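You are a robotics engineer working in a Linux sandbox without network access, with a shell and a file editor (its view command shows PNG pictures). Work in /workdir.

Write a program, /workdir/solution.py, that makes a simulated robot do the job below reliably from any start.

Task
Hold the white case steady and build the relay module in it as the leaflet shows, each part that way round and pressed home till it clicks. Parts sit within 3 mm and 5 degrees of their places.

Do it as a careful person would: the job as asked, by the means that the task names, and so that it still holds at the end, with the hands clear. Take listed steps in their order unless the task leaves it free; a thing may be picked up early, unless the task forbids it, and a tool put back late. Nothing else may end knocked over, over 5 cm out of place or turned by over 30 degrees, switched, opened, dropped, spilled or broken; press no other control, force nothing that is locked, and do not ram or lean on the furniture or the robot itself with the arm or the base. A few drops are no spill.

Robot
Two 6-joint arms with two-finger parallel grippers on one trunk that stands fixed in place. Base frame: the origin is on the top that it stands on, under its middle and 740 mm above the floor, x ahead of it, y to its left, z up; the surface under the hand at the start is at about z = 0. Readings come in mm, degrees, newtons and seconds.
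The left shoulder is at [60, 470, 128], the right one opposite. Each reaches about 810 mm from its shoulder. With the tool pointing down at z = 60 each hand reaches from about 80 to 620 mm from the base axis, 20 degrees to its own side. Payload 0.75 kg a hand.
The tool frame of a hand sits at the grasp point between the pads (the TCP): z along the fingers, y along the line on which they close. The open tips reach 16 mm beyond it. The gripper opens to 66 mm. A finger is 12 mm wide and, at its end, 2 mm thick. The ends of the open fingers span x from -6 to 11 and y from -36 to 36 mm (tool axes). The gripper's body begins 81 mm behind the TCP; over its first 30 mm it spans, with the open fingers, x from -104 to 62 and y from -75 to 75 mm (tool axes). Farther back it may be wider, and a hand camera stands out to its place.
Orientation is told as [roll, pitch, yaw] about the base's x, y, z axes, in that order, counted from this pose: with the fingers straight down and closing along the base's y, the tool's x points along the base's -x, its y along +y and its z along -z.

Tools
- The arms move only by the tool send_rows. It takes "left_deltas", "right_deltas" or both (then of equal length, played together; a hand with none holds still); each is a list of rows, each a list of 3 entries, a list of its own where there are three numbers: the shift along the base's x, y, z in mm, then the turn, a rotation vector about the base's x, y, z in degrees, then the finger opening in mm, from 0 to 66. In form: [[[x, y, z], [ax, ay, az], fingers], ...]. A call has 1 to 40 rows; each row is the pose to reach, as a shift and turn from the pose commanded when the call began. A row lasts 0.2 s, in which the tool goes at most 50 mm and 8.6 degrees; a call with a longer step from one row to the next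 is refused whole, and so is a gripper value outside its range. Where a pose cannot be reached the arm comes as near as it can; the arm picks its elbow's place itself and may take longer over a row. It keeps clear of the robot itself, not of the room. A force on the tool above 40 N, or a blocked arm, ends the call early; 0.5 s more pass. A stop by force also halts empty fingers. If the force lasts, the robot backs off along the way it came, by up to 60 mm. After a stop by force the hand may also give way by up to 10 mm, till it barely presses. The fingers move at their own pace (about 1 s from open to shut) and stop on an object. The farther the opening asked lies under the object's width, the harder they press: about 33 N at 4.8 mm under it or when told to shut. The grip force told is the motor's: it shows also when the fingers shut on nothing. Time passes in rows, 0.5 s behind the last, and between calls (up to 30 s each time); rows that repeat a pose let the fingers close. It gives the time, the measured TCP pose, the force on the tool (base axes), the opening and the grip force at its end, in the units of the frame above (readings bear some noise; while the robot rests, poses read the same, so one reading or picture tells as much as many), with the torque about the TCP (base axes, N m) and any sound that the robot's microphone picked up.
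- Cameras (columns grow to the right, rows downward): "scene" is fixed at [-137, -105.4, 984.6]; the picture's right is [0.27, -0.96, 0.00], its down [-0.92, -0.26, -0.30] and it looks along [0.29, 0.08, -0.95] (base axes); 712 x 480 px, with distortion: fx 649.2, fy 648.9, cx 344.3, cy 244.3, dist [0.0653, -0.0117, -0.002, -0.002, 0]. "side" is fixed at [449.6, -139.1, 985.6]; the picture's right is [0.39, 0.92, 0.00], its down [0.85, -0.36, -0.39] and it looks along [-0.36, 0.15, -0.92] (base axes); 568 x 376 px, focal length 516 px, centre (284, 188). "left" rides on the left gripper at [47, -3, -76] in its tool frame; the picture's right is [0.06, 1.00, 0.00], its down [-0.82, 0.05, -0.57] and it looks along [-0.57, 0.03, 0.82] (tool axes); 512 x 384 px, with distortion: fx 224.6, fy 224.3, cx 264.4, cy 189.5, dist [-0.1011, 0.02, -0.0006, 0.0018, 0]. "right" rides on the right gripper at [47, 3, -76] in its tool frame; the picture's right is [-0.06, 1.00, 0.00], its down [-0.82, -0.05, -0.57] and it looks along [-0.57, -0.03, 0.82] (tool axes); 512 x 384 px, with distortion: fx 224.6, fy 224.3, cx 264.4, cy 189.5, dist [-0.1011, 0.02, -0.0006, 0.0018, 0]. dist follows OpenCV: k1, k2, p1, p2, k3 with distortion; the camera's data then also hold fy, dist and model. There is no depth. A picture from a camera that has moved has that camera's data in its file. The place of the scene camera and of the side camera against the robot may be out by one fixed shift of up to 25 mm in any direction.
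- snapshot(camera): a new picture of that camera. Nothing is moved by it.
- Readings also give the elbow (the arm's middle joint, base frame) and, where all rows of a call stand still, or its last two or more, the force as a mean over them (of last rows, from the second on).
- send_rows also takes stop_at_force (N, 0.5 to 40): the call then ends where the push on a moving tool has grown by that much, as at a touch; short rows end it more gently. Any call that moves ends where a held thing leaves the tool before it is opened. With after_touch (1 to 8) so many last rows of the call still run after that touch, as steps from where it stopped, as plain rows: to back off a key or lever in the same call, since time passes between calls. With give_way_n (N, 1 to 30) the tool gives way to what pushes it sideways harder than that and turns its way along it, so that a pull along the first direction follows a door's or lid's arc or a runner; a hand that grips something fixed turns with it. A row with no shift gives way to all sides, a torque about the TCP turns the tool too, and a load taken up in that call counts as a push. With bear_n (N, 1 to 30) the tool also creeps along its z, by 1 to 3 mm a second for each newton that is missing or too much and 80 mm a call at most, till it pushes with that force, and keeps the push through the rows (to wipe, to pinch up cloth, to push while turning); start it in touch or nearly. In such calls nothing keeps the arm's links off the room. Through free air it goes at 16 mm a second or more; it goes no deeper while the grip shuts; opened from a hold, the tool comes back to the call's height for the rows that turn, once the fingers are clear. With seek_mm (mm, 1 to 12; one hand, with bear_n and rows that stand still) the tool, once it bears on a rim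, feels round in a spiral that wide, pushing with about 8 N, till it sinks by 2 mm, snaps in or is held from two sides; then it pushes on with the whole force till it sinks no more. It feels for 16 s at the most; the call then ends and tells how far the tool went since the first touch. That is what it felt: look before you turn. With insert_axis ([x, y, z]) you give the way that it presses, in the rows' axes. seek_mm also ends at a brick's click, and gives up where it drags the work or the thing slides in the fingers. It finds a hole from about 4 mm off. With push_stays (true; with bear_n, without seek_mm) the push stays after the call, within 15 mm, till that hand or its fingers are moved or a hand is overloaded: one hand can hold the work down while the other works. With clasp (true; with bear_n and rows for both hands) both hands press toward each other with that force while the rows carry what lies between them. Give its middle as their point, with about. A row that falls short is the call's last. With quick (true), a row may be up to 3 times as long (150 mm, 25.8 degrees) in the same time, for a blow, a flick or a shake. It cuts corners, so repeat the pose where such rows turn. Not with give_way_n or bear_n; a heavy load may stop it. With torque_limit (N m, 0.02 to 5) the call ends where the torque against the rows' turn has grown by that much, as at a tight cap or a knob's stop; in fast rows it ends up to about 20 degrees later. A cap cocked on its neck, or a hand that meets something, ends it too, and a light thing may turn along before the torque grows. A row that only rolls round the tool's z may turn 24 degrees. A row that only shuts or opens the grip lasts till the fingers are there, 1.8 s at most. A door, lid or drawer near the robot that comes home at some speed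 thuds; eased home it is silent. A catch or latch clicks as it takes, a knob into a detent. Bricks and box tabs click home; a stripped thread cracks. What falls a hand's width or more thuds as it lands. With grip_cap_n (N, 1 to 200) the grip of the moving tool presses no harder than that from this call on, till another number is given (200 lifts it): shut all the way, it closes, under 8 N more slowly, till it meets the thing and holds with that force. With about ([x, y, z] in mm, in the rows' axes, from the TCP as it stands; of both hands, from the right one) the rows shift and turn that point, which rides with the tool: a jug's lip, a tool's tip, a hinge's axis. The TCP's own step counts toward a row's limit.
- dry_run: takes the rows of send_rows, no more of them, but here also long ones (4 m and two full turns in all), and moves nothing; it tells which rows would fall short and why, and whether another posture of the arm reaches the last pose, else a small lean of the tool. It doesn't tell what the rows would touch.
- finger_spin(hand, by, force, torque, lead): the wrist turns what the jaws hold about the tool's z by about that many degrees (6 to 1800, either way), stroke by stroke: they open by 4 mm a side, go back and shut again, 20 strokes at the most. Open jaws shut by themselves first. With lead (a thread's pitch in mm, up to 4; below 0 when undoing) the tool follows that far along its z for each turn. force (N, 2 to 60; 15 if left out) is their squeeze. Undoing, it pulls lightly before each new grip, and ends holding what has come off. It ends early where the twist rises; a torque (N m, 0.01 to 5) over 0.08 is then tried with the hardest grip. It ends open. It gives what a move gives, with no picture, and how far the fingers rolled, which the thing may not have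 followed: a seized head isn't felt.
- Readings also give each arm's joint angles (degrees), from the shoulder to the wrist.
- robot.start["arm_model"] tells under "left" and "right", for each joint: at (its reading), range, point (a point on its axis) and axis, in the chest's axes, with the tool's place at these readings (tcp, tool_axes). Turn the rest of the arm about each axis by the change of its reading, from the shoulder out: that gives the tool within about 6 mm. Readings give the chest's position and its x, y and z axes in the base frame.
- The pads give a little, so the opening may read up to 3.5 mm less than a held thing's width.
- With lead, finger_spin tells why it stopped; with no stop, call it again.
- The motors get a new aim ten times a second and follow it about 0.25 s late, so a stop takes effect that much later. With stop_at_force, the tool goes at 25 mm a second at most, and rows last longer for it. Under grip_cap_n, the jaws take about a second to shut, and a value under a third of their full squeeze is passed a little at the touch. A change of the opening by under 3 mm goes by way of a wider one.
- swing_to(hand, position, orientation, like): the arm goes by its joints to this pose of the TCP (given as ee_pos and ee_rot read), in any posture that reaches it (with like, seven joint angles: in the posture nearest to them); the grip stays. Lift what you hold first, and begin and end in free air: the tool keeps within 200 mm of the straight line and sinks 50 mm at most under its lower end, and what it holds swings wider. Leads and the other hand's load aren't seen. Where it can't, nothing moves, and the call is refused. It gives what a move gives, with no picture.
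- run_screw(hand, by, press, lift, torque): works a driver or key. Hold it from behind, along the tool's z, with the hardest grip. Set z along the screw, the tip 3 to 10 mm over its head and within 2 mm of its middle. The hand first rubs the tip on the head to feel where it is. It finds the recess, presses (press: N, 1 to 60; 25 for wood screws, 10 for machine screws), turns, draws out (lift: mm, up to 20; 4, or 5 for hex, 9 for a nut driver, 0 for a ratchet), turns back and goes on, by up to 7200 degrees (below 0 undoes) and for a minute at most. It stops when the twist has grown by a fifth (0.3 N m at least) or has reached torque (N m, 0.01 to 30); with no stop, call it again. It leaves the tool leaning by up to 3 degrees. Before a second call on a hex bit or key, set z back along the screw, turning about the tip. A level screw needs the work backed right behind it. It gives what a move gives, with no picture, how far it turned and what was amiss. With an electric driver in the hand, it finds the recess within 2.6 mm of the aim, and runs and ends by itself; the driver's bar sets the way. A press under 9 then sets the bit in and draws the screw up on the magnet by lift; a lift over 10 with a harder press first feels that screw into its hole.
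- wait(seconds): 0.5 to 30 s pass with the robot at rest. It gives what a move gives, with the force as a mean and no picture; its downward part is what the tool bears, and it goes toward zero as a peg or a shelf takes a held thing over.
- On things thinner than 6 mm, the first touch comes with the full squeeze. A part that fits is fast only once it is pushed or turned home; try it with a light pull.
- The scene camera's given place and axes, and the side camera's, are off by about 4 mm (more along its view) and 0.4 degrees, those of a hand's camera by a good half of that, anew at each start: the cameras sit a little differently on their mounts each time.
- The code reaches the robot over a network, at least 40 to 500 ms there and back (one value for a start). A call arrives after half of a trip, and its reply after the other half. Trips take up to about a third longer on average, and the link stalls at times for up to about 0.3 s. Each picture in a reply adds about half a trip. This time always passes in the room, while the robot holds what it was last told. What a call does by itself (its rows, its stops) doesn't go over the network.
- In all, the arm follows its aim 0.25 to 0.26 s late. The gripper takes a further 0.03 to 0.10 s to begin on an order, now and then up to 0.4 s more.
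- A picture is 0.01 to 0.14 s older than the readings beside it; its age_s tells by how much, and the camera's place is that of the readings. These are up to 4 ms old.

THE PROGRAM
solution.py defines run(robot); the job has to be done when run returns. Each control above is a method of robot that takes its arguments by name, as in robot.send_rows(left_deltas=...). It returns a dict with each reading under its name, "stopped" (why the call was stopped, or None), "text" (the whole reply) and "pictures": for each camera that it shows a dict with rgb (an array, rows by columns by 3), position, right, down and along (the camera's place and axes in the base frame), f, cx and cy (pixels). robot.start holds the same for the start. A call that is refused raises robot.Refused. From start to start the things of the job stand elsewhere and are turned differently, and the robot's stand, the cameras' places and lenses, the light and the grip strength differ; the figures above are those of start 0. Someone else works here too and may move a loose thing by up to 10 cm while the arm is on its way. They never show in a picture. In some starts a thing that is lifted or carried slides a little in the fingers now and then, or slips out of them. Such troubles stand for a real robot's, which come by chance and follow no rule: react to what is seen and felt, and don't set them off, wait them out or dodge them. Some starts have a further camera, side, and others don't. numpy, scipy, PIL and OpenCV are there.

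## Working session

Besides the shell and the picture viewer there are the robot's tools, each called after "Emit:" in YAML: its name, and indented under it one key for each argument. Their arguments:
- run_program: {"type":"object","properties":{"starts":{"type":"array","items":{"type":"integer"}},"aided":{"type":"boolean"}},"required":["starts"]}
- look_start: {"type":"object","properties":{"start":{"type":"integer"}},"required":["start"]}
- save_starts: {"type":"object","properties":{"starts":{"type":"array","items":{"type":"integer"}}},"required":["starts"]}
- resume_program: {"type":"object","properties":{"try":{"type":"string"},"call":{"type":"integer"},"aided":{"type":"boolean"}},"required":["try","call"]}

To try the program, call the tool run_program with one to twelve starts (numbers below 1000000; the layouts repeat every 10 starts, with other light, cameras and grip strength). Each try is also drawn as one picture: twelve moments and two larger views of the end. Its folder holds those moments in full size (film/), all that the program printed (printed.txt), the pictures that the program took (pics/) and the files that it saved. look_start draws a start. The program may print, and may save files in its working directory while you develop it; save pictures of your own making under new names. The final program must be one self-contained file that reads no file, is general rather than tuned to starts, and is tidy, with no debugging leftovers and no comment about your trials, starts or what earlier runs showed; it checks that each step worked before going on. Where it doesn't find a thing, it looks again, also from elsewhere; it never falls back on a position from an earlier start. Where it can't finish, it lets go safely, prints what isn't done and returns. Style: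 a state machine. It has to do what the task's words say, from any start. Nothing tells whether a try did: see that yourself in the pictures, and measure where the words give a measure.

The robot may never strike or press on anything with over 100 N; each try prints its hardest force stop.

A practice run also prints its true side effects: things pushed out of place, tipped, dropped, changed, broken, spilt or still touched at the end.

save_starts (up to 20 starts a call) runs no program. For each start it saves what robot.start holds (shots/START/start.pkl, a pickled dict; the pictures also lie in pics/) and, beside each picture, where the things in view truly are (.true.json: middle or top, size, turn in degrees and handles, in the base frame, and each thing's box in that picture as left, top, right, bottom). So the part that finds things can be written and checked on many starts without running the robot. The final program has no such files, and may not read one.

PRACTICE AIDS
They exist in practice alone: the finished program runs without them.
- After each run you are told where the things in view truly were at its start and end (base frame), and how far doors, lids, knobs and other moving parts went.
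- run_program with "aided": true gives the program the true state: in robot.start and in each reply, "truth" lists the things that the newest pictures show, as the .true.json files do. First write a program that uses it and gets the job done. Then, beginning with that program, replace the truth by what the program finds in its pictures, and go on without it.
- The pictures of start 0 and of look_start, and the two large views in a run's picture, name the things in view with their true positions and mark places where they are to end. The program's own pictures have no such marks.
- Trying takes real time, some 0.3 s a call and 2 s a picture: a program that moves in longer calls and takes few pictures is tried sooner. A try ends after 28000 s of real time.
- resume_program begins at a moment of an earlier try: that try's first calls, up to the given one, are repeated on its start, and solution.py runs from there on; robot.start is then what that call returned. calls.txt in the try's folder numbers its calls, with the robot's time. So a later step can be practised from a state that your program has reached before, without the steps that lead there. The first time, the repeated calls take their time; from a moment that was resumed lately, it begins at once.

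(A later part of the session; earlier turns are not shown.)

```bash
cd /workdir; cat src/f_arm.py src/g_things.py src/g_world.py
```

```text
# ----------------------------------------------------------------------------
# Moving: each joint sticks until its aim is beyond a band round where it stands.
# ----------------------------------------------------------------------------

USUAL_DROOP = np.array([0, -0.5, 0.2, 0, 0, 0])
STIFFNESS = np.array([0.75, 4.6, 3.96, 0.18, 0.65, 0.18])  # N m a degree


class Trouble(Exception):
    """A step did not go as it should."""


class Arm:
    """One arm. Its joints and pose are what it reads, put right by the joints' offsets; its aim is as sent."""

    def __init__(self, hand, link):
        self.hand, self.link = hand, link
        self.opening, self.offsets, self.droop = OPEN, np.zeros(6), USUAL_DROOP
        self.given_mount = self.mount = None
        self.read(link.reply)
        self.aim = self.read_pose

    @property
    def joints(self):
        return self.reading + self.offsets

    @property
    def pose(self):
        return tcp_at(self.hand, self.joints)

    def read(self, reply):
        pose = shift(*reply[self.hand + '_ee_pos'])
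        pose[:3, :3] = Rotation.from_euler('xyz', reply[self.hand + '_ee_rot'], degrees=True).as_matrix()
        self.reading = np.delete(np.array(reply[self.hand + '_joint angles'], float), 2)
        self.read_pose = pose @ FINGERS_DOWN
        solved = self.solve(self.read_pose)
        if solved is not None and np.abs(solved - self.reading).max() < 3:
            self.reading = solved
        self.gap = reply[self.hand + '_opening']
        self.force = np.array(reply.get(self.hand + '_mean force', reply[self.hand + '_contact_force']))

    def solve(self, pose):
        return joints_for(self.hand, pose, self.reading)

    def band(self):
        """Half the friction band of each joint; the shoulder's grows with the arm's reach."""
        _, fore, wrist, _ = links(self.hand, self.joints)
        reach = sum(norm((frame[:3, 3] - shoulder(self.hand))[:2]) for frame in (fore, wrist)) / 600
        return np.array([0.12, 0.42 + 0.5 * reach, 0.34, 0.12, 0.12, 0.1])

    def lead(self):
        """How far each joint's aim is ahead of it."""
        aimed = self.solve(self.aim)
        return self.droop.copy() if aimed is None else wrapped(aimed - self.reading)

    def play(self, poses, opening=None, free=True, heading=None, **options):
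        """Sends the aim through poses, one a row."""
        if opening is not None:
            self.opening = float(np.clip(opening, 0, OPEN))
        before = self.reading
        steps = [step_between(self.aim, pose) for pose in poses]
        rows = [[s[:3].tolist(), s[3:].tolist(), self.opening] for s in steps]
        reply = self.link.call('send_rows', self, poses[-1], **{self.hand + '_deltas': rows}, **options)
        if 'out of reach' in reply['text']:
            self.aim = tcp_at(self.hand, self.reading + self.droop)
        elif free and not reply['stopped']:
            lead, band, moved = self.lead(), self.band(), self.reading - before
            sliding = np.sign(moved if heading is None else heading) * (np.abs(moved) > 0.25)
            self.droop = np.where(sliding, lead - sliding * band, np.clip(self.droop, lead - band, lead + band))
        return reply

    def grip(self, opening, **options):
        return self.play([self.aim], opening, free=False, **options)

    def aim_at(self, aim, speed=8.0, rest=0, **options):
        """Takes the aim to a pose in short, even rows."""
        step = step_between(self.aim, aim)
        count = min(int(np.ceil(max(norm(step[:3]) / speed, norm(step[3:]) / 3, 1))), 36)
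        rows = [stepped(self.aim, step * k / count) for k in range(1, count + 1)]
        return self.play(rows + [aim] * rest, **options)

    def aim_for(self, goal, slack=0.0):
        """The aim that just draws the arm to the goal.

        Wrist joints that are within slack degrees stay, and the stiffer joints make up for them.
        """
        wanted = self.solve(goal)
        if wanted is None:
            raise Trouble(f'the {self.hand} arm cannot reach its goal')
        error = wrapped(wanted - self.joints)
        stays = (np.abs(error) < slack) & (np.arange(6) >= 3)
        if stays.any():
            rates = jacobian(self.hand, self.joints)[:3]
            error[:3] += np.linalg.solve(rates[:, :3], rates[:, stays] @ error[stays])
        pull = np.clip(error / [0.02, 0.1, 0.04, 0.1, 0.1, 0.1], -1, 1)
        lead = np.where(stays, self.lead(), error + self.droop + pull * self.band())
        return tcp_at(self.hand, self.reading + lead)

    def aim_to_push(self, goal, force):
        """The aim that draws the arm to the goal and there makes it push with a force."""
        path = self.line(goal)
        onward = np.linalg.solve(jacobian(self.hand, path[-1]), np.r_[unit(force), 0, 0, 0])
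        torques = jacobian(self.hand, path[-1])[:3].T @ force * np.degrees(1e-3)
        leads = self.droop + self.band() * np.clip(onward / 0.03, -1, 1) + torques / STIFFNESS
        return tcp_at(self.hand, path[-1] - self.offsets + leads)

    def settle(self, goal, tolerance=0.5, axis=(0, 0, 1), tries=5):
        """Brings the arm to a goal nearby; it may be farther off along the axis than across it."""
        for _ in range(tries):
            error = step_between(self.pose, goal)
            along = error[:3] @ axis
            if max(norm(error[:3] - along * np.array(axis)), abs(along) / 2.5, norm(error[3:]) / 2.5) < tolerance:
                return True
            self.check(self.aim_at(self.aim_for(goal, slack=0.5), rest=1))
        return False

    def check(self, reply):
        if reply['stopped'] or 'out of reach' in reply['text']:
            raise Trouble(f'the {self.hand} arm was held up: {reply["stopped"] or "out of reach"}')
        return reply

    def line(self, goal):
        """Postures along a straight way of the TCP."""
        step = step_between(self.pose, goal)
        count = int(max(norm(step[:3]) / 3, norm(step[3:]), 1)) + 1
        path = [self.joints]
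        for share in np.arange(1, count + 1) / count:
            path.append(joints_for(self.hand, stepped(self.pose, step * share), path[-1]))
            if path[-1] is None:
                raise Trouble(f'the {self.hand} arm cannot reach its goal')

    def follow(self, path, opening=None, speed=30.0, **options):
        """Runs along closely spaced postures, easing in and out."""
        heading = np.gradient(path, axis=0)
        pulls = np.clip(heading / (0.05 * np.abs(heading).max() + 1e-9), -1, 1)
        aims = tcp_at(self.hand, path - self.offsets + self.droop + self.band() * pulls)
        ending = np.trunc(pulls[-8:].mean(axis=0) * 1.1)
        steps = [step_between(a, b) for a, b in zip([self.aim, *aims], aims)]
        cost = np.cumsum([max(norm(s[:3]) / speed, norm(s[3:]) / 6.0, 1e-6) for s in steps])
        rows, done = [], 0.0
        while done < cost[-1] - 1e-6:
            done = min(done + min(1.0, 0.4 + 0.6 * done, 0.2 + 0.5 * (cost[-1] - done)), cost[-1])
            k = min(np.searchsorted(cost, done), len(aims) - 1)
            before = cost[k - 1] if k else 0.0
            rows.append(stepped(aims[k - 1] if k else self.aim, steps[k] * (done - before) / (cost[k] - before)))
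        while len(rows) > 40:
            self.check(self.play(rows[:40], opening, free=False))
            rows = rows[40:]
        return self.check(self.play(rows, opening, heading=ending, **options))

    def slide(self, goal, opening=None, speed=14.0, **options):
        return self.follow(self.line(goal), opening, speed, **options)


class Link:
    """The robot's controls, keeping both arms' readings up to date."""

    def __init__(self, robot):
        self.robot, self.reply = robot, robot.start
        self.arms = {hand: Arm(hand, self) for hand in HANDS}
        self.fixed_cameras = [camera for camera in ('scene', 'side') if camera in robot.start['pictures']]
        self.clicks = 0

    def call(self, control, mover=None, aim=None, **arguments):
        try:
            reply = getattr(self.robot, control)(**arguments)
        except self.robot.Refused as refusal:
            raise Trouble(f'{control} was refused: {refusal}')
        if 'left_ee_pos' in reply:
            self.reply = reply
            for arm in self.arms.values():
                arm.read(reply)
        if mover:
            mover.aim = aim
            if 'is now the measured' in reply['text']:
                mover.aim, mover.droop = mover.read_pose, USUAL_DROOP
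        self.clicks += any(sound in str(reply.get('heard')) for sound in ('snap', 'click'))
        return reply
# ----------------------------------------------------------------------------
# The things of the job, and the leaflet's steps. A thing's x is the case's long
# axis, away from the red corner; its y points to the back; z is up.
# ----------------------------------------------------------------------------

DOWN, TO_BACK, TO_FRONT = np.array([0.0, 0, -1]), np.array([0.0, 1, 0]), np.array([0.0, -1, 0])
BOARD_Z = 8.0
SOCKET_Z = BOARD_Z + 4.4
HOOD_Z = BOARD_Z + 1.6
PLUG_Z = BOARD_Z + 14.6 - 6.4
REST_HEIGHT = {'board': 12.0}

TRAY_PLACES = {'orange relay 1': (-71.2, 30), 'blue relay 1': (-23.2, 30), 'blue relay 2': (24.8, 30),
               'orange relay 2': (72.8, 30), 'radio': (-75, -30), 'converter': (-31, -30),
               'fuse': (7, -30), 'display': (67, -30)}


@dataclass
class Grip:
    """Where the fingers take a thing, in its frame."""
    width: float
    opening: float       # before and after the hold
    middle: tuple        # x and y of the pads
    tips_z: float
    yaws: tuple          # directions in which the hand may face
    pitches: tuple       # leans of the hand, the best first


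@dataclass
class Step:
    """One part's way home, in the case's frame."""
    name: str
    kind: str
    hand: str
    home: np.ndarray
    axis: np.ndarray
    depth: float         # from meeting the rim to home


LEANS = (0, -6, -12, -18, -24, -30, -36, 8, 16, 24)
GRIPS = {
    'left ear': Grip(24, 44, (-94, 0), 5.0, (0, 180), (-45, -50, -40, -54, -34, -28, -22, -15, 15, 22, 28, 34)),
    'right ear': Grip(24, 44, (94, 0), 5.0, (180, 0), (-45, -50, -40, -54, -34, -28, -22, -15, 15, 22, 28, 34)),
    'board': Grip(14, 30, (5.6, 0), 14.0, (90, -90), LEANS + (30,)),
    'hood': Grip(56, 66, (0, 0), 26.0, (0, 180), LEANS + (30,)),
    'orange': Grip(29, 43, (0, 0), 17.0, (0, 180), LEANS),
    'blue': Grip(29, 43, (0, 0), 17.0, (0, 180), LEANS),
    'converter': Grip(32, 46, (0, 0), 15.0, (0, 180), LEANS),
    'radio': Grip(32, 46, (0, 0), 17.0, (0, 180), LEANS),
    'fuse': Grip(22, 36, (0, 0), 15.0, (0, 180), LEANS),
    'display': Grip(38, 52, (0, 0), 9.5, (0, 180), LEANS),
    'plug': Grip(22, 36, (0, -5), 4.0, (90, -90), LEANS),
}
STEPS = (
    [Step('board', 'board', 'left', shift(z=BOARD_Z), DOWN, 14 - BOARD_Z)]
    + [Step(name, name.split()[0], 'right', shift(x, 0, SOCKET_Z), DOWN, 5.5)
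       for name, x in (('orange relay 1', -63), ('blue relay 1', -46), ('blue relay 2', -29),
                       ('orange relay 2', -12), ('converter', 27), ('fuse', 63), ('radio', 46))]
    + [Step('hood', 'hood', 'left', shift(z=HOOD_Z), DOWN, 36),
       Step('display', 'display', 'right', shift(36, 0, HOOD_Z + 41), DOWN, 7)]
    + [Step(f'front plug {k + 1}', 'plug', 'right', upright(x, -47.3, PLUG_Z, 0), TO_BACK, 8)
       for k, x in enumerate((-36, 36))]
    + [Step(f'back plug {k + 1}', 'plug', 'right', upright(x, 47.3, PLUG_Z, 180), TO_FRONT, 8)
       for k, x in enumerate((-36, 36))])

BULKS = {
    'case': [(-80, 80, -46, 46, 0, 14), (-102, 102, -12, 12, 0, 14)],
    'board': [(-76.5, 76.5, -42.5, 42.5, 0, 1.6), (-72.5, 71, -18, 18, 0, 10.1), (-1.4, 12.6, -20, 20, 0, 31.7)]
    + [(x - 13, x + 13, y - 7, y + 7, 0, 20.4) for x in (-36, 36) for y in (-35.5, 35.5)],
    'rails': [(-50, 50, -48, 48, 0, 12)],
}


def grasp_pose(grip, yaw, pitch):
    """The tool's pose in the thing's frame."""
    tool = pointing((0, 0, 0), yaw, pitch)
    pad, corners = apply(tool, [3.0, 0, 10]), apply(tool, [[-1.8, 0, 16], [8.4, 0, 16]])
    return shift(grip.middle[0] - pad[0], grip.middle[1] - pad[1], grip.tips_z - corners[:, 2].min()) @ tool


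class Thing:
    """A thing lies by itself, sits in another, or is held by an arm: its host."""

    def __init__(self, name, kind, place=None, host=None):
        self.name, self.kind, self.shape = name, kind, SHAPES.get(kind)
        self.put(host, place)

    def put(self, host, place):
        self.host, self.place = host, place
        self.seen, self.site = {}, None

    def pose(self, arm=None):
        """Its pose; for an arm, as that arm's camera last saw it."""
        if isinstance(self.host, Thing):
            return self.host.pose(arm) @ self.place
        if self.host:
            return self.host.pose @ self.place
        return self.seen[arm].pose() if arm in self.seen else self.place

    def root(self):
        return self.host.root() if isinstance(self.host, Thing) else self

    def rest_height(self):
        return REST_HEIGHT.get(self.kind, 0.0)

    def bulk(self):
        if self.kind in BULKS:
            return [(np.array(b[::2], float), np.array(b[1::2], float)) for b in BULKS[self.kind]]
        return [(self.shape.low, self.shape.high)]

    def boxes(self):
        if self.kind == 'leaflet':
            sheet = self.pose() @ shift(0, -96, 0) @ turn(x=62)
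            return [(sheet, np.array([-210.0, 0, -120]), np.array([210.0, 300, 0]))]
        return [(self.pose(), low, high) for low, high in self.bulk()]

    def balls(self):
        """Balls that fill it, in its host's frame."""
        found = []
        for low, high in self.bulk():
            radius = np.clip((high - low).min() / 2, 5, 12)
            inset = np.minimum(0.75 * radius, (high - low) / 2)
            ticks = [np.linspace(a, b, int(np.ceil((b - a) / 28)) + 1) for a, b in zip(low + inset, high - inset)]
            found += [[*centre, radius] for centre in itertools.product(*ticks)]
        return placed(self.place, np.array(found))
# ----------------------------------------------------------------------------
# The chart: things stand upright on the table and stay put, so their sightings
# tell both where they are and how far the joints and the fixed cameras are off.
# ----------------------------------------------------------------------------

JOINT_DOUBT = [1.5, 1.0, 1.0, 1.5, 2.2, 2.5]
CAMERA_DOUBT = [4, 4, 4, 0.4, 0.4, 0.4]
SOURCES = ('left', 'right', 'scene', 'side')
DOUBTS = np.r_[JOINT_DOUBT, JOINT_DOUBT, CAMERA_DOUBT, CAMERA_DOUBT, 14, 14, 14]


class Sighting:
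    """The pose of a thing in one view."""

    def __init__(self, view, in_camera):
        self.eye, self.in_camera = view.eye, in_camera
        self.rates = np.stack([step_between(self.pose(), self.eye.pose(0.1 * nudge) @ in_camera) / 0.1
                               for nudge in np.eye(len(self.eye.unknowns))], axis=1)

    def pose(self):
        return self.eye.pose() @ self.in_camera


class Eye:
    """Where a camera was when it took a picture, by the chart as it stands."""

    def __init__(self, chart, source, given, arm=None):
        self.chart, self.source, self.given, self.arm = chart, source, given, arm
        self.reading = arm.reading if arm else None
        first = 6 * SOURCES.index(source)
        self.unknowns = list(range(first, first + 6)) + ([] if arm else [24, 25, 26])

    def pose(self, nudge=0.0):
        errors = self.chart.errors[self.unknowns] + nudge
        if self.arm:
            return tcp_at(self.source, self.reading + errors) @ self.arm.mount
        return shift(*errors[6:]) @ self.given @ from_twist(errors[:6])


@dataclass
class Site:
    """One stay of a thing on the table."""
    pose: np.ndarray
    size: float
    sightings: list


class Chart:
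    def __init__(self, arms):
        self.arms, self.errors, self.sites = arms, np.zeros(len(DOUBTS)), []

    def confirm(self, thing, sighting):
        """Takes in a sighting that agrees with a thing's site, instead of older ones from much the same posture."""
        eye, site, cost = sighting.eye, thing.site, self.improve()
        errors, poses, older = self.errors.copy(), [other.pose.copy() for other in self.sites], site.sightings
        site.sightings = [sighting] + older
        self.improve()
        agrees = self.improve() < cost + 30
        if agrees:
            site.sightings = [sighting] + [old for old in older if old.eye.source != eye.source
                                           or (eye.arm and np.abs(old.eye.reading - eye.reading).max() > 15)]
        else:
            self.errors, site.sightings = errors, older
            for other, pose in zip(self.sites, poses):
                other.pose[:] = pose
        self.improve()
        return agrees

    def add(self, thing, sighting):
        """Takes in any sighting; where it does not agree, the thing gets a new site."""
        if thing.site is None or not self.confirm(thing, sighting):
            pose = sighting.pose()
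            thing.put(None, upright(*pose[:2, 3], thing.rest_height(), yaw_of(pose)))
            thing.site = Site(thing.place, norm(thing.shape.high - thing.shape.low), [sighting])
            self.sites.append(thing.site)
            self.improve()

    def equations(self, site, sighting):
        """A sighting's misfit, and its change with the errors and with the site, all in units of doubt."""
        eye, seen = sighting.eye, sighting.pose()
        ray = seen[:3, 3] - eye.pose()[:3, 3]
        smallness = norm(ray) / site.size
        along = np.outer(unit(ray), unit(ray))
        weight = np.diag([0, 0, 0, 1 / (0.8 + smallness), 1 / (0.8 + smallness), 1 / (0.8 + 0.2 * smallness)])
        weight[:3, :3] = (np.eye(3) - along) / 2.5 + along / (2.5 + 0.005 * smallness * norm(ray))
        return weight @ step_between(site.pose, seen), weight @ sighting.rates, -weight[:, [0, 1, 5]]

    def improve(self):
        """One step of least squares; gives the misfit that is left."""
        count = len(DOUBTS) + 3 * len(self.sites)
        rows, sides = [np.eye(len(DOUBTS), count) / DOUBTS[:, None]], [-self.errors / DOUBTS]
        for k, site in enumerate(self.sites):
            for sighting in site.sightings:
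                misfit, by_errors, by_site = self.equations(site, sighting)
                rows.append(np.zeros((6, count)))
                rows[-1][:, sighting.eye.unknowns] = by_errors
                rows[-1][:, len(DOUBTS) + 3 * k:len(DOUBTS) + 3 * k + 3] = by_site
                sides.append(-misfit)
        rows, sides = np.concatenate(rows), np.concatenate(sides)
        change = np.linalg.lstsq(rows, sides, rcond=None)[0]
        self.errors += change[:len(DOUBTS)]
        for site, (x, y, yaw) in zip(self.sites, change[len(DOUBTS):].reshape(-1, 3)):
            site.pose[:] = stepped(site.pose, np.array([x, y, 0, 0, 0, yaw]))
        for k, hand in enumerate(HANDS):
            self.arms[hand].offsets = self.errors[6 * k:6 * k + 6].copy()
        return norm(rows @ change - sides) ** 2
```

```bash
cd /workdir; cat src/h_job.py src/i_work.py
```

```text
# ----------------------------------------------------------------------------
# The bench: what is where, how the arms get about, and how things are found.
# ----------------------------------------------------------------------------

OTHER = {'left': 'right', 'right': 'left'}
REST_POSES = {'left': pointing((230, 290, 230), -45), 'right': pointing((230, -290, 230), 45)}
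LOOKOUT_HEIGHT = 150.0
SCAN = [(x, y) for x in (190, 60, -60, 300) for y in (0, -150, 170, -300, 310)]
TABLE = (150, 0), (260, 420)
WIDE = ([4, 4, 6, 2.5, 2.5, 2], 22)
NEAR = ([3, 3, 3, 1.5, 1.5, 1.5], 14)
STEADY = ([1.5, 1.5, 1.5, 0.2, 0.2, 0.5], 9)
CLOSE = ([1.2, 1.2, 1.2, 0.7, 0.7, 0.7], 7)
PAD = shift(3, 0, 10)
JUST_TAKEN = ([0.6, 0.3, 0.8, 0.3, 0.6, 0.3], 6)
HELD_STILL = ([0.15, 0.1, 0.15, 0.1, 0.2, 0.1], 4)
HELD_LOOSE = ([3, 0.2, 5, 0.3, 6, 0.3], 22)
ALL_YAWS = np.arange(0, 360, 12.0)
GOOD_FIT, GOOD_FIND = 0.5, 0.42


class Missing(Trouble):
    """A thing is not where it should be."""

    def __init__(self, thing):
        super().__init__(f'the {thing.name} is not where it was')
        self.thing = thing


def above(pose, height):
    return shift(z=height) @ pose


class Bench:
    def __init__(self, robot):
        self.link = Link(robot)
        self.arms = self.link.arms
        self.chart = Chart(self.arms)
        self.things = {kind: Thing(kind, kind) for kind in ('case', 'board', 'hood', 'tray', 'leaflet', 'rails')}
        self.case, self.tray = self.things['case'], self.things['tray']
        for name, (x, y) in TRAY_PLACES.items():
            self.things[name] = Thing(name, name.split()[0], shift(x, y, 5), self.tray)
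        self.plugs = [Thing(f'plug {k + 1}', 'plug') for k in range(4)]
        self.things.update({plug.name: plug for plug in self.plugs})
        self.holder = None

    def known(self):
        return [thing for thing in self.things.values() if thing.root().place is not None]

    def load(self, arm):
        return next((thing for thing in self.things.values() if thing.host is arm), None)

    def group(self, thing):
        """The shapes of a thing and of all that sits in it, with their places in its frame."""
        return [(thing.shape, np.eye(4))] + [(part.shape, part.place) for part in self.things.values() if part.host is thing]

    # -- getting about ---------------------------------------------------------

    def tool_balls(self, arm, opening=None):
        load = self.load(arm)
        balls = hand_balls(max(arm.gap, opening or 0))
        return np.r_[balls, load.balls()] if load else balls

    def boxes(self, without=()):
        return [box for thing in self.known() if thing not in without and not isinstance(thing.host, Arm)
                for box in thing.boxes()]

    def room(self, arm, opening=None):
        other = self.arms[OTHER[arm.hand]]
        return Room(arm.hand, self.tool_balls(arm, opening), self.boxes(),
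                    arm_balls(other.hand, other.joints, self.tool_balls(other)))

    def go(self, arm, pose, opening=None):
        """Takes the hand to a pose in free air."""
        goal = reachable(arm.hand, pose)
        path = None if goal is None else self.room(arm, opening).route(arm.joints, goal)
        if path is None:
            raise Trouble(f'no free way for the {arm.hand} arm')
        arm.follow(path, opening)

    def lookout(self, arm, point, height=LOOKOUT_HEIGHT):
        """A roomy pose, near the arm's posture, from which its camera sees a point on the table."""
        room, best = self.room(arm, OPEN), (-np.inf, None)
        for yaw, pitch in itertools.product(range(-180, 180, 20), (10, -10, -25)):
            pose = pointing((*point, 10), yaw, pitch) @ shift(15, 0, -height)
            joints = reachable(arm.hand, pose)
            if joints is not None and joints[4] > 20:
                gap = room.clearance(joints)[0]
                score = min(gap, 50) - 0.1 * abs(joints[5]) - 0.03 * norm(joints - arm.joints) + 0.3 * pitch
                best = max(best, (score if gap > 20 else -np.inf, pose), key=lambda pair: pair[0])
        return best[1]

    # -- looking ---------------------------------------------------------------

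    def snapshot(self, camera):
        return View(self.link.call('snapshot', camera=camera)['pictures'][camera])

    def overviews(self):
        """A new view from each fixed camera."""
        views = {camera: self.snapshot(camera) for camera in self.link.fixed_cameras}
        for camera, view in views.items():
            view.eye = Eye(self.chart, camera, view.given)
        return list(views.values())

    def look(self, arm):
        view = self.snapshot(arm.hand)
        view.eye = Eye(self.chart, arm.hand, view.given, arm)
        view.fingers = [(shape, inverse(arm.mount)) for shape in finger_shapes(arm.gap)]
        return view

    def calibrate(self, arm):
        """Finds how the hand's camera sits against the open fingers."""
        view = self.snapshot(arm.hand)
        arm.given_mount = inverse(arm.read_pose) @ view.given
        tips, roots = finger_shapes(arm.gap)
        guess = inverse(arm.given_mount)
        found = fit(view, [(tips, np.eye(4))], guess, [2, 2, 3, 0.25, 0.25, 0.25], [(roots, guess)],
                    pivot=arm.given_mount, reach=14)
        arm.mount = inverse(found.pose) if found.support > 0.7 else arm.given_mount
        return found.support > 0.7

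    def measure(self, view, thing, level, guess=None):
        """Fits a thing near where it is expected."""
        camera, arm, (doubt, reach) = inverse(view.pose), view.eye.arm, level
        others = [(other.shape, camera @ other.pose(arm)) for other in self.known()
                  if thing not in (other, other.host) and other.shape and other.kind != 'leaflet']
        guess = camera @ (thing.pose(arm) if guess is None else guess)
        pivot = inverse(thing.place) @ PAD if isinstance(thing.host, Arm) else None
        found = fit(view, self.group(thing), guess, doubt, others, pivot, camera[:3, 2], reach)
        if reach > 10 and pivot is None:
            found = fit(view, self.group(thing), found.pose, CLOSE[0], others, up=camera[:3, 2], reach=CLOSE[1])
        found.seen = view.pose @ found.pose
        return found

    def colours(self, view):
        if view.colours is None:
            loads = [(load.shape, inverse(view.pose) @ load.pose()) for load in map(self.load, self.arms.values()) if load]
            balls = [arm_balls(arm.hand, arm.joints, hand_balls(arm.gap))
                     for arm in self.arms.values() if arm is not view.eye.arm]
            view.colours = Colours(view, loads, np.concatenate([POST_BALLS, *balls]))
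        return view.colours

    def rate(self, view, thing, guess):
        """Fits a thing near a guess, and tells how well edges and colours bear that out."""
        found = self.measure(view, thing, WIDE, guess)
        pattern = pattern_of(self.group(thing), inverse(found.pose)[:3, 3], -thing.rest_height(), 400)
        found.quality = min(found.support, 1.2) * self.colours(view).scores(pattern, found.pose)[0]
        return found

    def is_taken(self, thing, pose):
        """Whether another thing is known to lie there."""
        centre = np.r_[apply(pose, thing.shape.middle), 0.0]
        boxes = [box for other in self.known() if other.root() is not thing and other.kind != 'rails'
                 and not isinstance(other.host, Arm) for box in other.boxes()]
        return box_gaps(centre[None], boxes)[0] < 6

    def search(self, view, thing, middle, reach, yaws=ALL_YAWS, count=3):
        """The likeliest places of a thing that lies on the table, the best first."""
        guesses = candidates(self.colours(view), self.group(thing), shift(z=thing.rest_height()), middle, reach, yaws, count)
        guesses = [(score, pose) for score, pose in guesses if not self.is_taken(thing, pose)]
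        found = [self.rate(view, thing, pose) for score, pose in guesses if score > max(0.5, guesses[0][0] - 0.15)]
        return sorted(found, key=lambda one: -one.quality)

    def note(self, view, thing, found, charted=True):
        """Takes a fit for true."""
        arm = view.eye.arm
        if isinstance(thing.host, Arm):
            thing.place = arm.mount @ found.pose
        elif thing.host:
            thing.place = inverse(thing.host.pose(arm)) @ view.pose @ found.pose
        else:
            sighting = Sighting(view, found.pose)
            if charted:
                self.chart.add(thing, sighting)
            if arm:
                thing.seen[arm] = sighting

    def track(self, view, thing, level):
        """Follows a thing that should be very near where it was last seen."""
        found = self.measure(view, thing, level)
        if found.support < GOOD_FIT and level is not WIDE:
            found = self.measure(view, thing, WIDE)
        if found.support < GOOD_FIT:
            raise Missing(thing)
        self.note(view, thing, found, charted=False)

    def watch(self, view, part, level=HELD_STILL):
        """Follows a held part, which can only slide and tip between the pads; tells whether it did."""
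        found, slid = self.measure(view, part, level), False
        if found.support < 0.55:
            loose = self.measure(view, part, HELD_LOOSE)
            slid = loose.support > max(found.support + 0.2, GOOD_FIT)
            found = loose if slid else found
        if slid or level is not HELD_STILL:
            self.note(view, part, found)
        return slid

    def spot(self, view, thing):
        """Finds a thing again that should lie about where it was."""
        found = [self.rate(view, thing, thing.pose())]
        if found[0].quality < 0.62:
            found += self.search(view, thing, thing.pose()[:2, 3], 40, yaw_of(thing.pose()) + np.arange(-24, 25, 8), 2)
        best = max(found, key=lambda one: one.quality)
        if best.quality < GOOD_FIND:
            raise Missing(thing)
        self.note(view, thing, best)

    def look_round(self, thing, point):
        """Looks for a thing round a point with the nearer free hand."""
        for hand in sorted(HANDS, key=lambda hand: norm(shoulder(hand)[:2] - point)):
            arm = self.arms[hand]
            pose = None if arm is self.holder or self.load(arm) else self.lookout(arm, point)
            if pose is not None:
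                self.go(arm, pose, OPEN)
                view = self.look(arm)
                found = self.search(view, thing, point, 160, count=6 if thing.kind == 'plug' else 3)
                if found and found[0].quality > GOOD_FIND:
                    self.note(view, thing, found[0])
                    return True
                return False
        return False

    def find(self, thing, views):
        """Finds a thing by a hand's camera: where the fixed cameras suggest, else all over the table."""
        hints = [(found, view) for view in views
                 for found in self.search(view, thing, *TABLE, count=10 if thing.kind == 'plug' else 4)]
        hints = sorted((hint for hint in hints if hint[0].quality > 0.25), key=lambda hint: -hint[0].quality)
        tried = []
        for point in [found.seen[:2, 3] for found, _ in hints] + [np.array(point, float) for point in SCAN]:
            if all(norm(point - other) > 50 for other in tried):
                tried.append(point)
                if self.look_round(thing, point):
                    break
        else:
            raise Trouble(f'the {thing.name} is nowhere to be seen')
        for view in views:
            for found in [found for found, source in hints if source is view]:
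                error = step_between(thing.pose(), view.pose @ found.pose)
                if found.quality > GOOD_FIND and norm(error[:2]) < 60 and norm(error[3:]) < 15:
                    self.chart.confirm(thing, Sighting(view, found.pose))
                    break

    def find_leaflet(self, views):
        leaflet = self.things['leaflet']
        found = [(found, view) for view in views
                 for found in self.search(view, leaflet, (450, 0), (170, 220), np.arange(-132, -47, 6.0))]
        best, view = max(found, key=lambda pair: pair[0].quality, default=(None, None))
        if best and best.quality > GOOD_FIND:
            self.note(view, leaflet, best)
        return leaflet.place is not None
# ----------------------------------------------------------------------------
# The handwork: choosing grasps, holding the case, and putting a part in.
# ----------------------------------------------------------------------------

STANDOFF = 50.0
ROOMY = 20.0


def viewpoint(grasp):
    """Where the hand first looks at what it is going to grasp."""
    return above(grasp @ shift(z=-45), 18)


def squared(place, planned):
    """A place in the hand, as the pads correct it: centred between them, and flat on both."""
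    x, _, z, _, pitch, _ = to_twist(inverse(PAD) @ place @ inverse(planned) @ PAD)
    return PAD @ shift(x, 0, z) @ turn(y=pitch) @ inverse(PAD) @ planned


class Worker(Bench):
    def ease(self, hand, grip, poses, without, balls):
        """How freely a hand fits at some poses: the least gap, that at the finger tips counting eightfold."""
        postures = [reachable(hand, pose) for pose in poses]
        if any(joints is None for joints in postures):
            return -np.inf
        boxes = self.boxes(without)
        room = Room(hand, np.r_[HAND_BALLS, both_fingers(ROOT_BALLS, grip.opening)], boxes, balls)
        tips = placed(np.array(poses), np.r_[both_fingers(TIP_BALLS, grip.width), both_fingers(TIP_BALLS, grip.opening)])
        tip_gap = min(box_gaps(tips, room.boxes).min(), ball_gaps(tips, room.balls).min() - 4)
        postures = np.array(postures)
        wrist, slack = np.abs(postures[:, 4]).min(), np.minimum(postures - JOINT_LOW, JOINT_HIGH - postures).min()
        return min(room.clearance(postures).min(), 8 * tip_gap, 1.5 * wrist, 2.5 * (slack - 3), ROOMY)

    def grasps(self, grip):
        """Every grasp, with a small cost for being less handy."""
        return [(grasp_pose(grip, yaw, pitch), 0.4 * rank) for yaw in grip.yaws for rank, pitch in enumerate(grip.pitches)]

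    def best_grasp(self, step, part, holder_balls):
        grip, home = GRIPS[step.kind], self.case.pose() @ step.home
        before = self.case.pose() @ shift(*-step.axis * (step.depth + 14)) @ step.home
        scored = []
        for grasp, cost in self.grasps(grip):
            poses = [part.pose() @ grasp, above(part.pose() @ grasp, STANDOFF), viewpoint(part.pose() @ grasp),
                     home @ grasp, before @ grasp, above(before @ grasp, 40)]
            scored.append((self.ease(step.hand, grip, poses, [part], holder_balls) - cost, grasp))
        return max(scored, key=lambda pair: pair[0])

    def holds(self, hand):
        """Ways to hold the case by its ear: score, grasp and the room that the arm takes."""
        grip, found = GRIPS[hand + ' ear'], []
        for grasp, cost in self.grasps(grip):
            pose = self.case.pose() @ grasp
            poses = [pose, above(pose, STANDOFF), viewpoint(pose)]
            score = self.ease(hand, grip, poses, [self.case], np.zeros((0, 4))) - cost / 2
            if score > 0:
                found.append((score, grasp, arm_balls(hand, reachable(hand, pose), hand_balls(grip.width))))
        return sorted(found, key=lambda hold: -hold[0])

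    def plan(self, step, part):
        """The grasp for a part, and the hold for the case; None where the present hold will do."""
        hand = OTHER[step.hand]
        best = (-np.inf, None, None)
        if self.holder is self.arms[hand]:
            score, grasp = self.best_grasp(step, part, arm_balls(hand, self.holder.joints, hand_balls(24)))
            best = (score + 6, grasp, None)
        for hold_score, hold, balls in self.holds(hand):
            if hold_score > best[0] + 1:
                score, grasp = self.best_grasp(step, part, balls)
                best = max(best, (min(score, hold_score), grasp, hold), key=lambda plan: plan[0])
        return best

    def reach_for(self, arm, thing, grip, grasp):
        """Brings the open fingers round a thing, by sight."""
        root, planned = thing.root(), thing.pose()
        self.go(arm, viewpoint(planned @ grasp), OPEN)
        self.spot(self.look(arm), root)
        if norm(step_between(planned, thing.pose())) > 15:
            raise Trouble(f'the {root.name} has moved')
        height = thing.shape.high[2] - grip.tips_z + 7 if thing is not self.case else 16
        arm.slide(above(thing.pose(arm) @ grasp, height), grip.opening)
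        view = self.look(arm)
        self.track(view, root, NEAR)
        if thing is not root:
            self.track(view, thing, STEADY)
        arm.settle(above(thing.pose(arm) @ grasp, height), 1.5, tries=2)
        arm.slide(above(thing.pose(arm) @ grasp, 1.0), speed=8)
        arm.settle(thing.pose(arm) @ grasp, 0.8, tries=3)

    def close_on(self, arm, thing, grip):
        arm.grip(0)
        if abs(arm.gap - grip.width + 1) > 3.5:
            raise Trouble(f'the fingers did not close on the {thing.name}')

    def hold_case(self, arm, hold):
        grip = GRIPS[arm.hand + ' ear']
        self.reach_for(arm, self.case, grip, hold)
        self.close_on(arm, self.case, grip)
        self.holder = arm

    def let_go(self, arm, grip):
        arm.grip(grip.opening)
        arm.slide(above(arm.pose, STANDOFF))

    def free_case(self):
        if self.holder:
            arm, self.holder = self.holder, None
            self.let_go(arm, GRIPS[arm.hand + ' ear'])

    def pick(self, arm, part, grasp):
        grip = GRIPS[part.kind]
        self.reach_for(arm, part, grip, grasp)
        self.close_on(arm, part, grip)
        part.put(arm, squared(inverse(arm.pose) @ part.pose(arm), inverse(grasp)))
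        arm.slide(above(arm.pose, 12), speed=5)
        arm.slide(above(arm.pose, STANDOFF - 12))
        self.watch(self.look(arm), part, JUST_TAKEN)

    def aligned(self, arm, step, part, gap):
        """The tool's pose with the part so far before its home."""
        return self.case.pose(arm) @ shift(*-step.axis * gap) @ step.home @ inverse(part.place)

    def offset(self, arm, step, part):
        """Where the held part is from its home: along the way in, across it, and turned."""
        error = step_between(step.home, inverse(self.case.pose(arm)) @ part.pose())
        along = error[:3] @ step.axis
        return -along, error[:3] - along * step.axis, error[3:]

    def rehearse(self, arm, step, grasp):
        """Sights the case with the empty hand, from where it will hold the part."""
        before = shift(*-step.axis * (step.depth + 3)) @ step.home @ grasp
        self.go(arm, above(self.case.pose() @ before, 45), OPEN)
        self.spot(self.look(arm), self.case)
        arm.slide(above(self.case.pose(arm) @ before, 12))
        self.track(self.look(arm), self.case, NEAR)

    def keep_in_sight(self, view, step):
        """Follows the case, as far as the held part leaves it in sight."""
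        if step.kind not in REHEARSED:
            return self.track(view, self.case, STEADY)
        found = self.measure(view, self.case, STEADY)
        if found.count > 60 and found.support > GOOD_FIT:
            self.note(view, self.case, found, charted=False)

    def line_up(self, arm, step, part):
        self.go(arm, above(self.aligned(arm, step, part, step.depth + 14), 40))
        if step.kind not in REHEARSED:
            self.spot(self.look(arm), self.case)
        axis = self.case.pose(arm)[:3, :3] @ step.axis
        arm.slide(self.aligned(arm, step, part, step.depth + 8))
        for _ in range(6):
            view = self.look(arm)
            self.watch(view, part)
            self.keep_in_sight(view, step)
            gap, across, turned = self.offset(arm, step, part)
            print('  offset', round(gap, 1), across, turned)
            if gap < step.depth + 4.5 and norm(across) < 0.7 and norm(turned) < 1.0:
                return
            arm.settle(self.aligned(arm, step, part, step.depth + 3), 0.5, axis, tries=3)

    def press(self, arm, step, part):
        """Pushes a part that is lined up home; tells whether it clicked."""
        clicks, axis = self.link.clicks, self.case.pose(arm)[:3, :3] @ step.axis
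        arm.slide(self.aligned(arm, step, part, 1.0), speed=3, free=False)
        for force in (8, 18, 26):
            gap = self.offset(arm, step, part)[0]
            print('  press', force, *self.offset(arm, step, part), arm.force, self.holder.force)
            if self.link.clicks > clicks or (force > 8 and gap > step.depth - 2):
                break
            arm.aim_at(arm.aim_to_push(self.aligned(arm, step, part, 0), force * axis), speed=4, rest=1, free=False)
        if self.link.clicks == clicks:
            arm.play([arm.aim] * 3, free=False, bear_n=18, seek_mm=4, insert_axis=axis.tolist())
        print('  pressed', *self.offset(arm, step, part), arm.force, self.holder.force)
        return self.link.clicks > clicks


REHEARSED = ('board', 'hood', 'plug')
```

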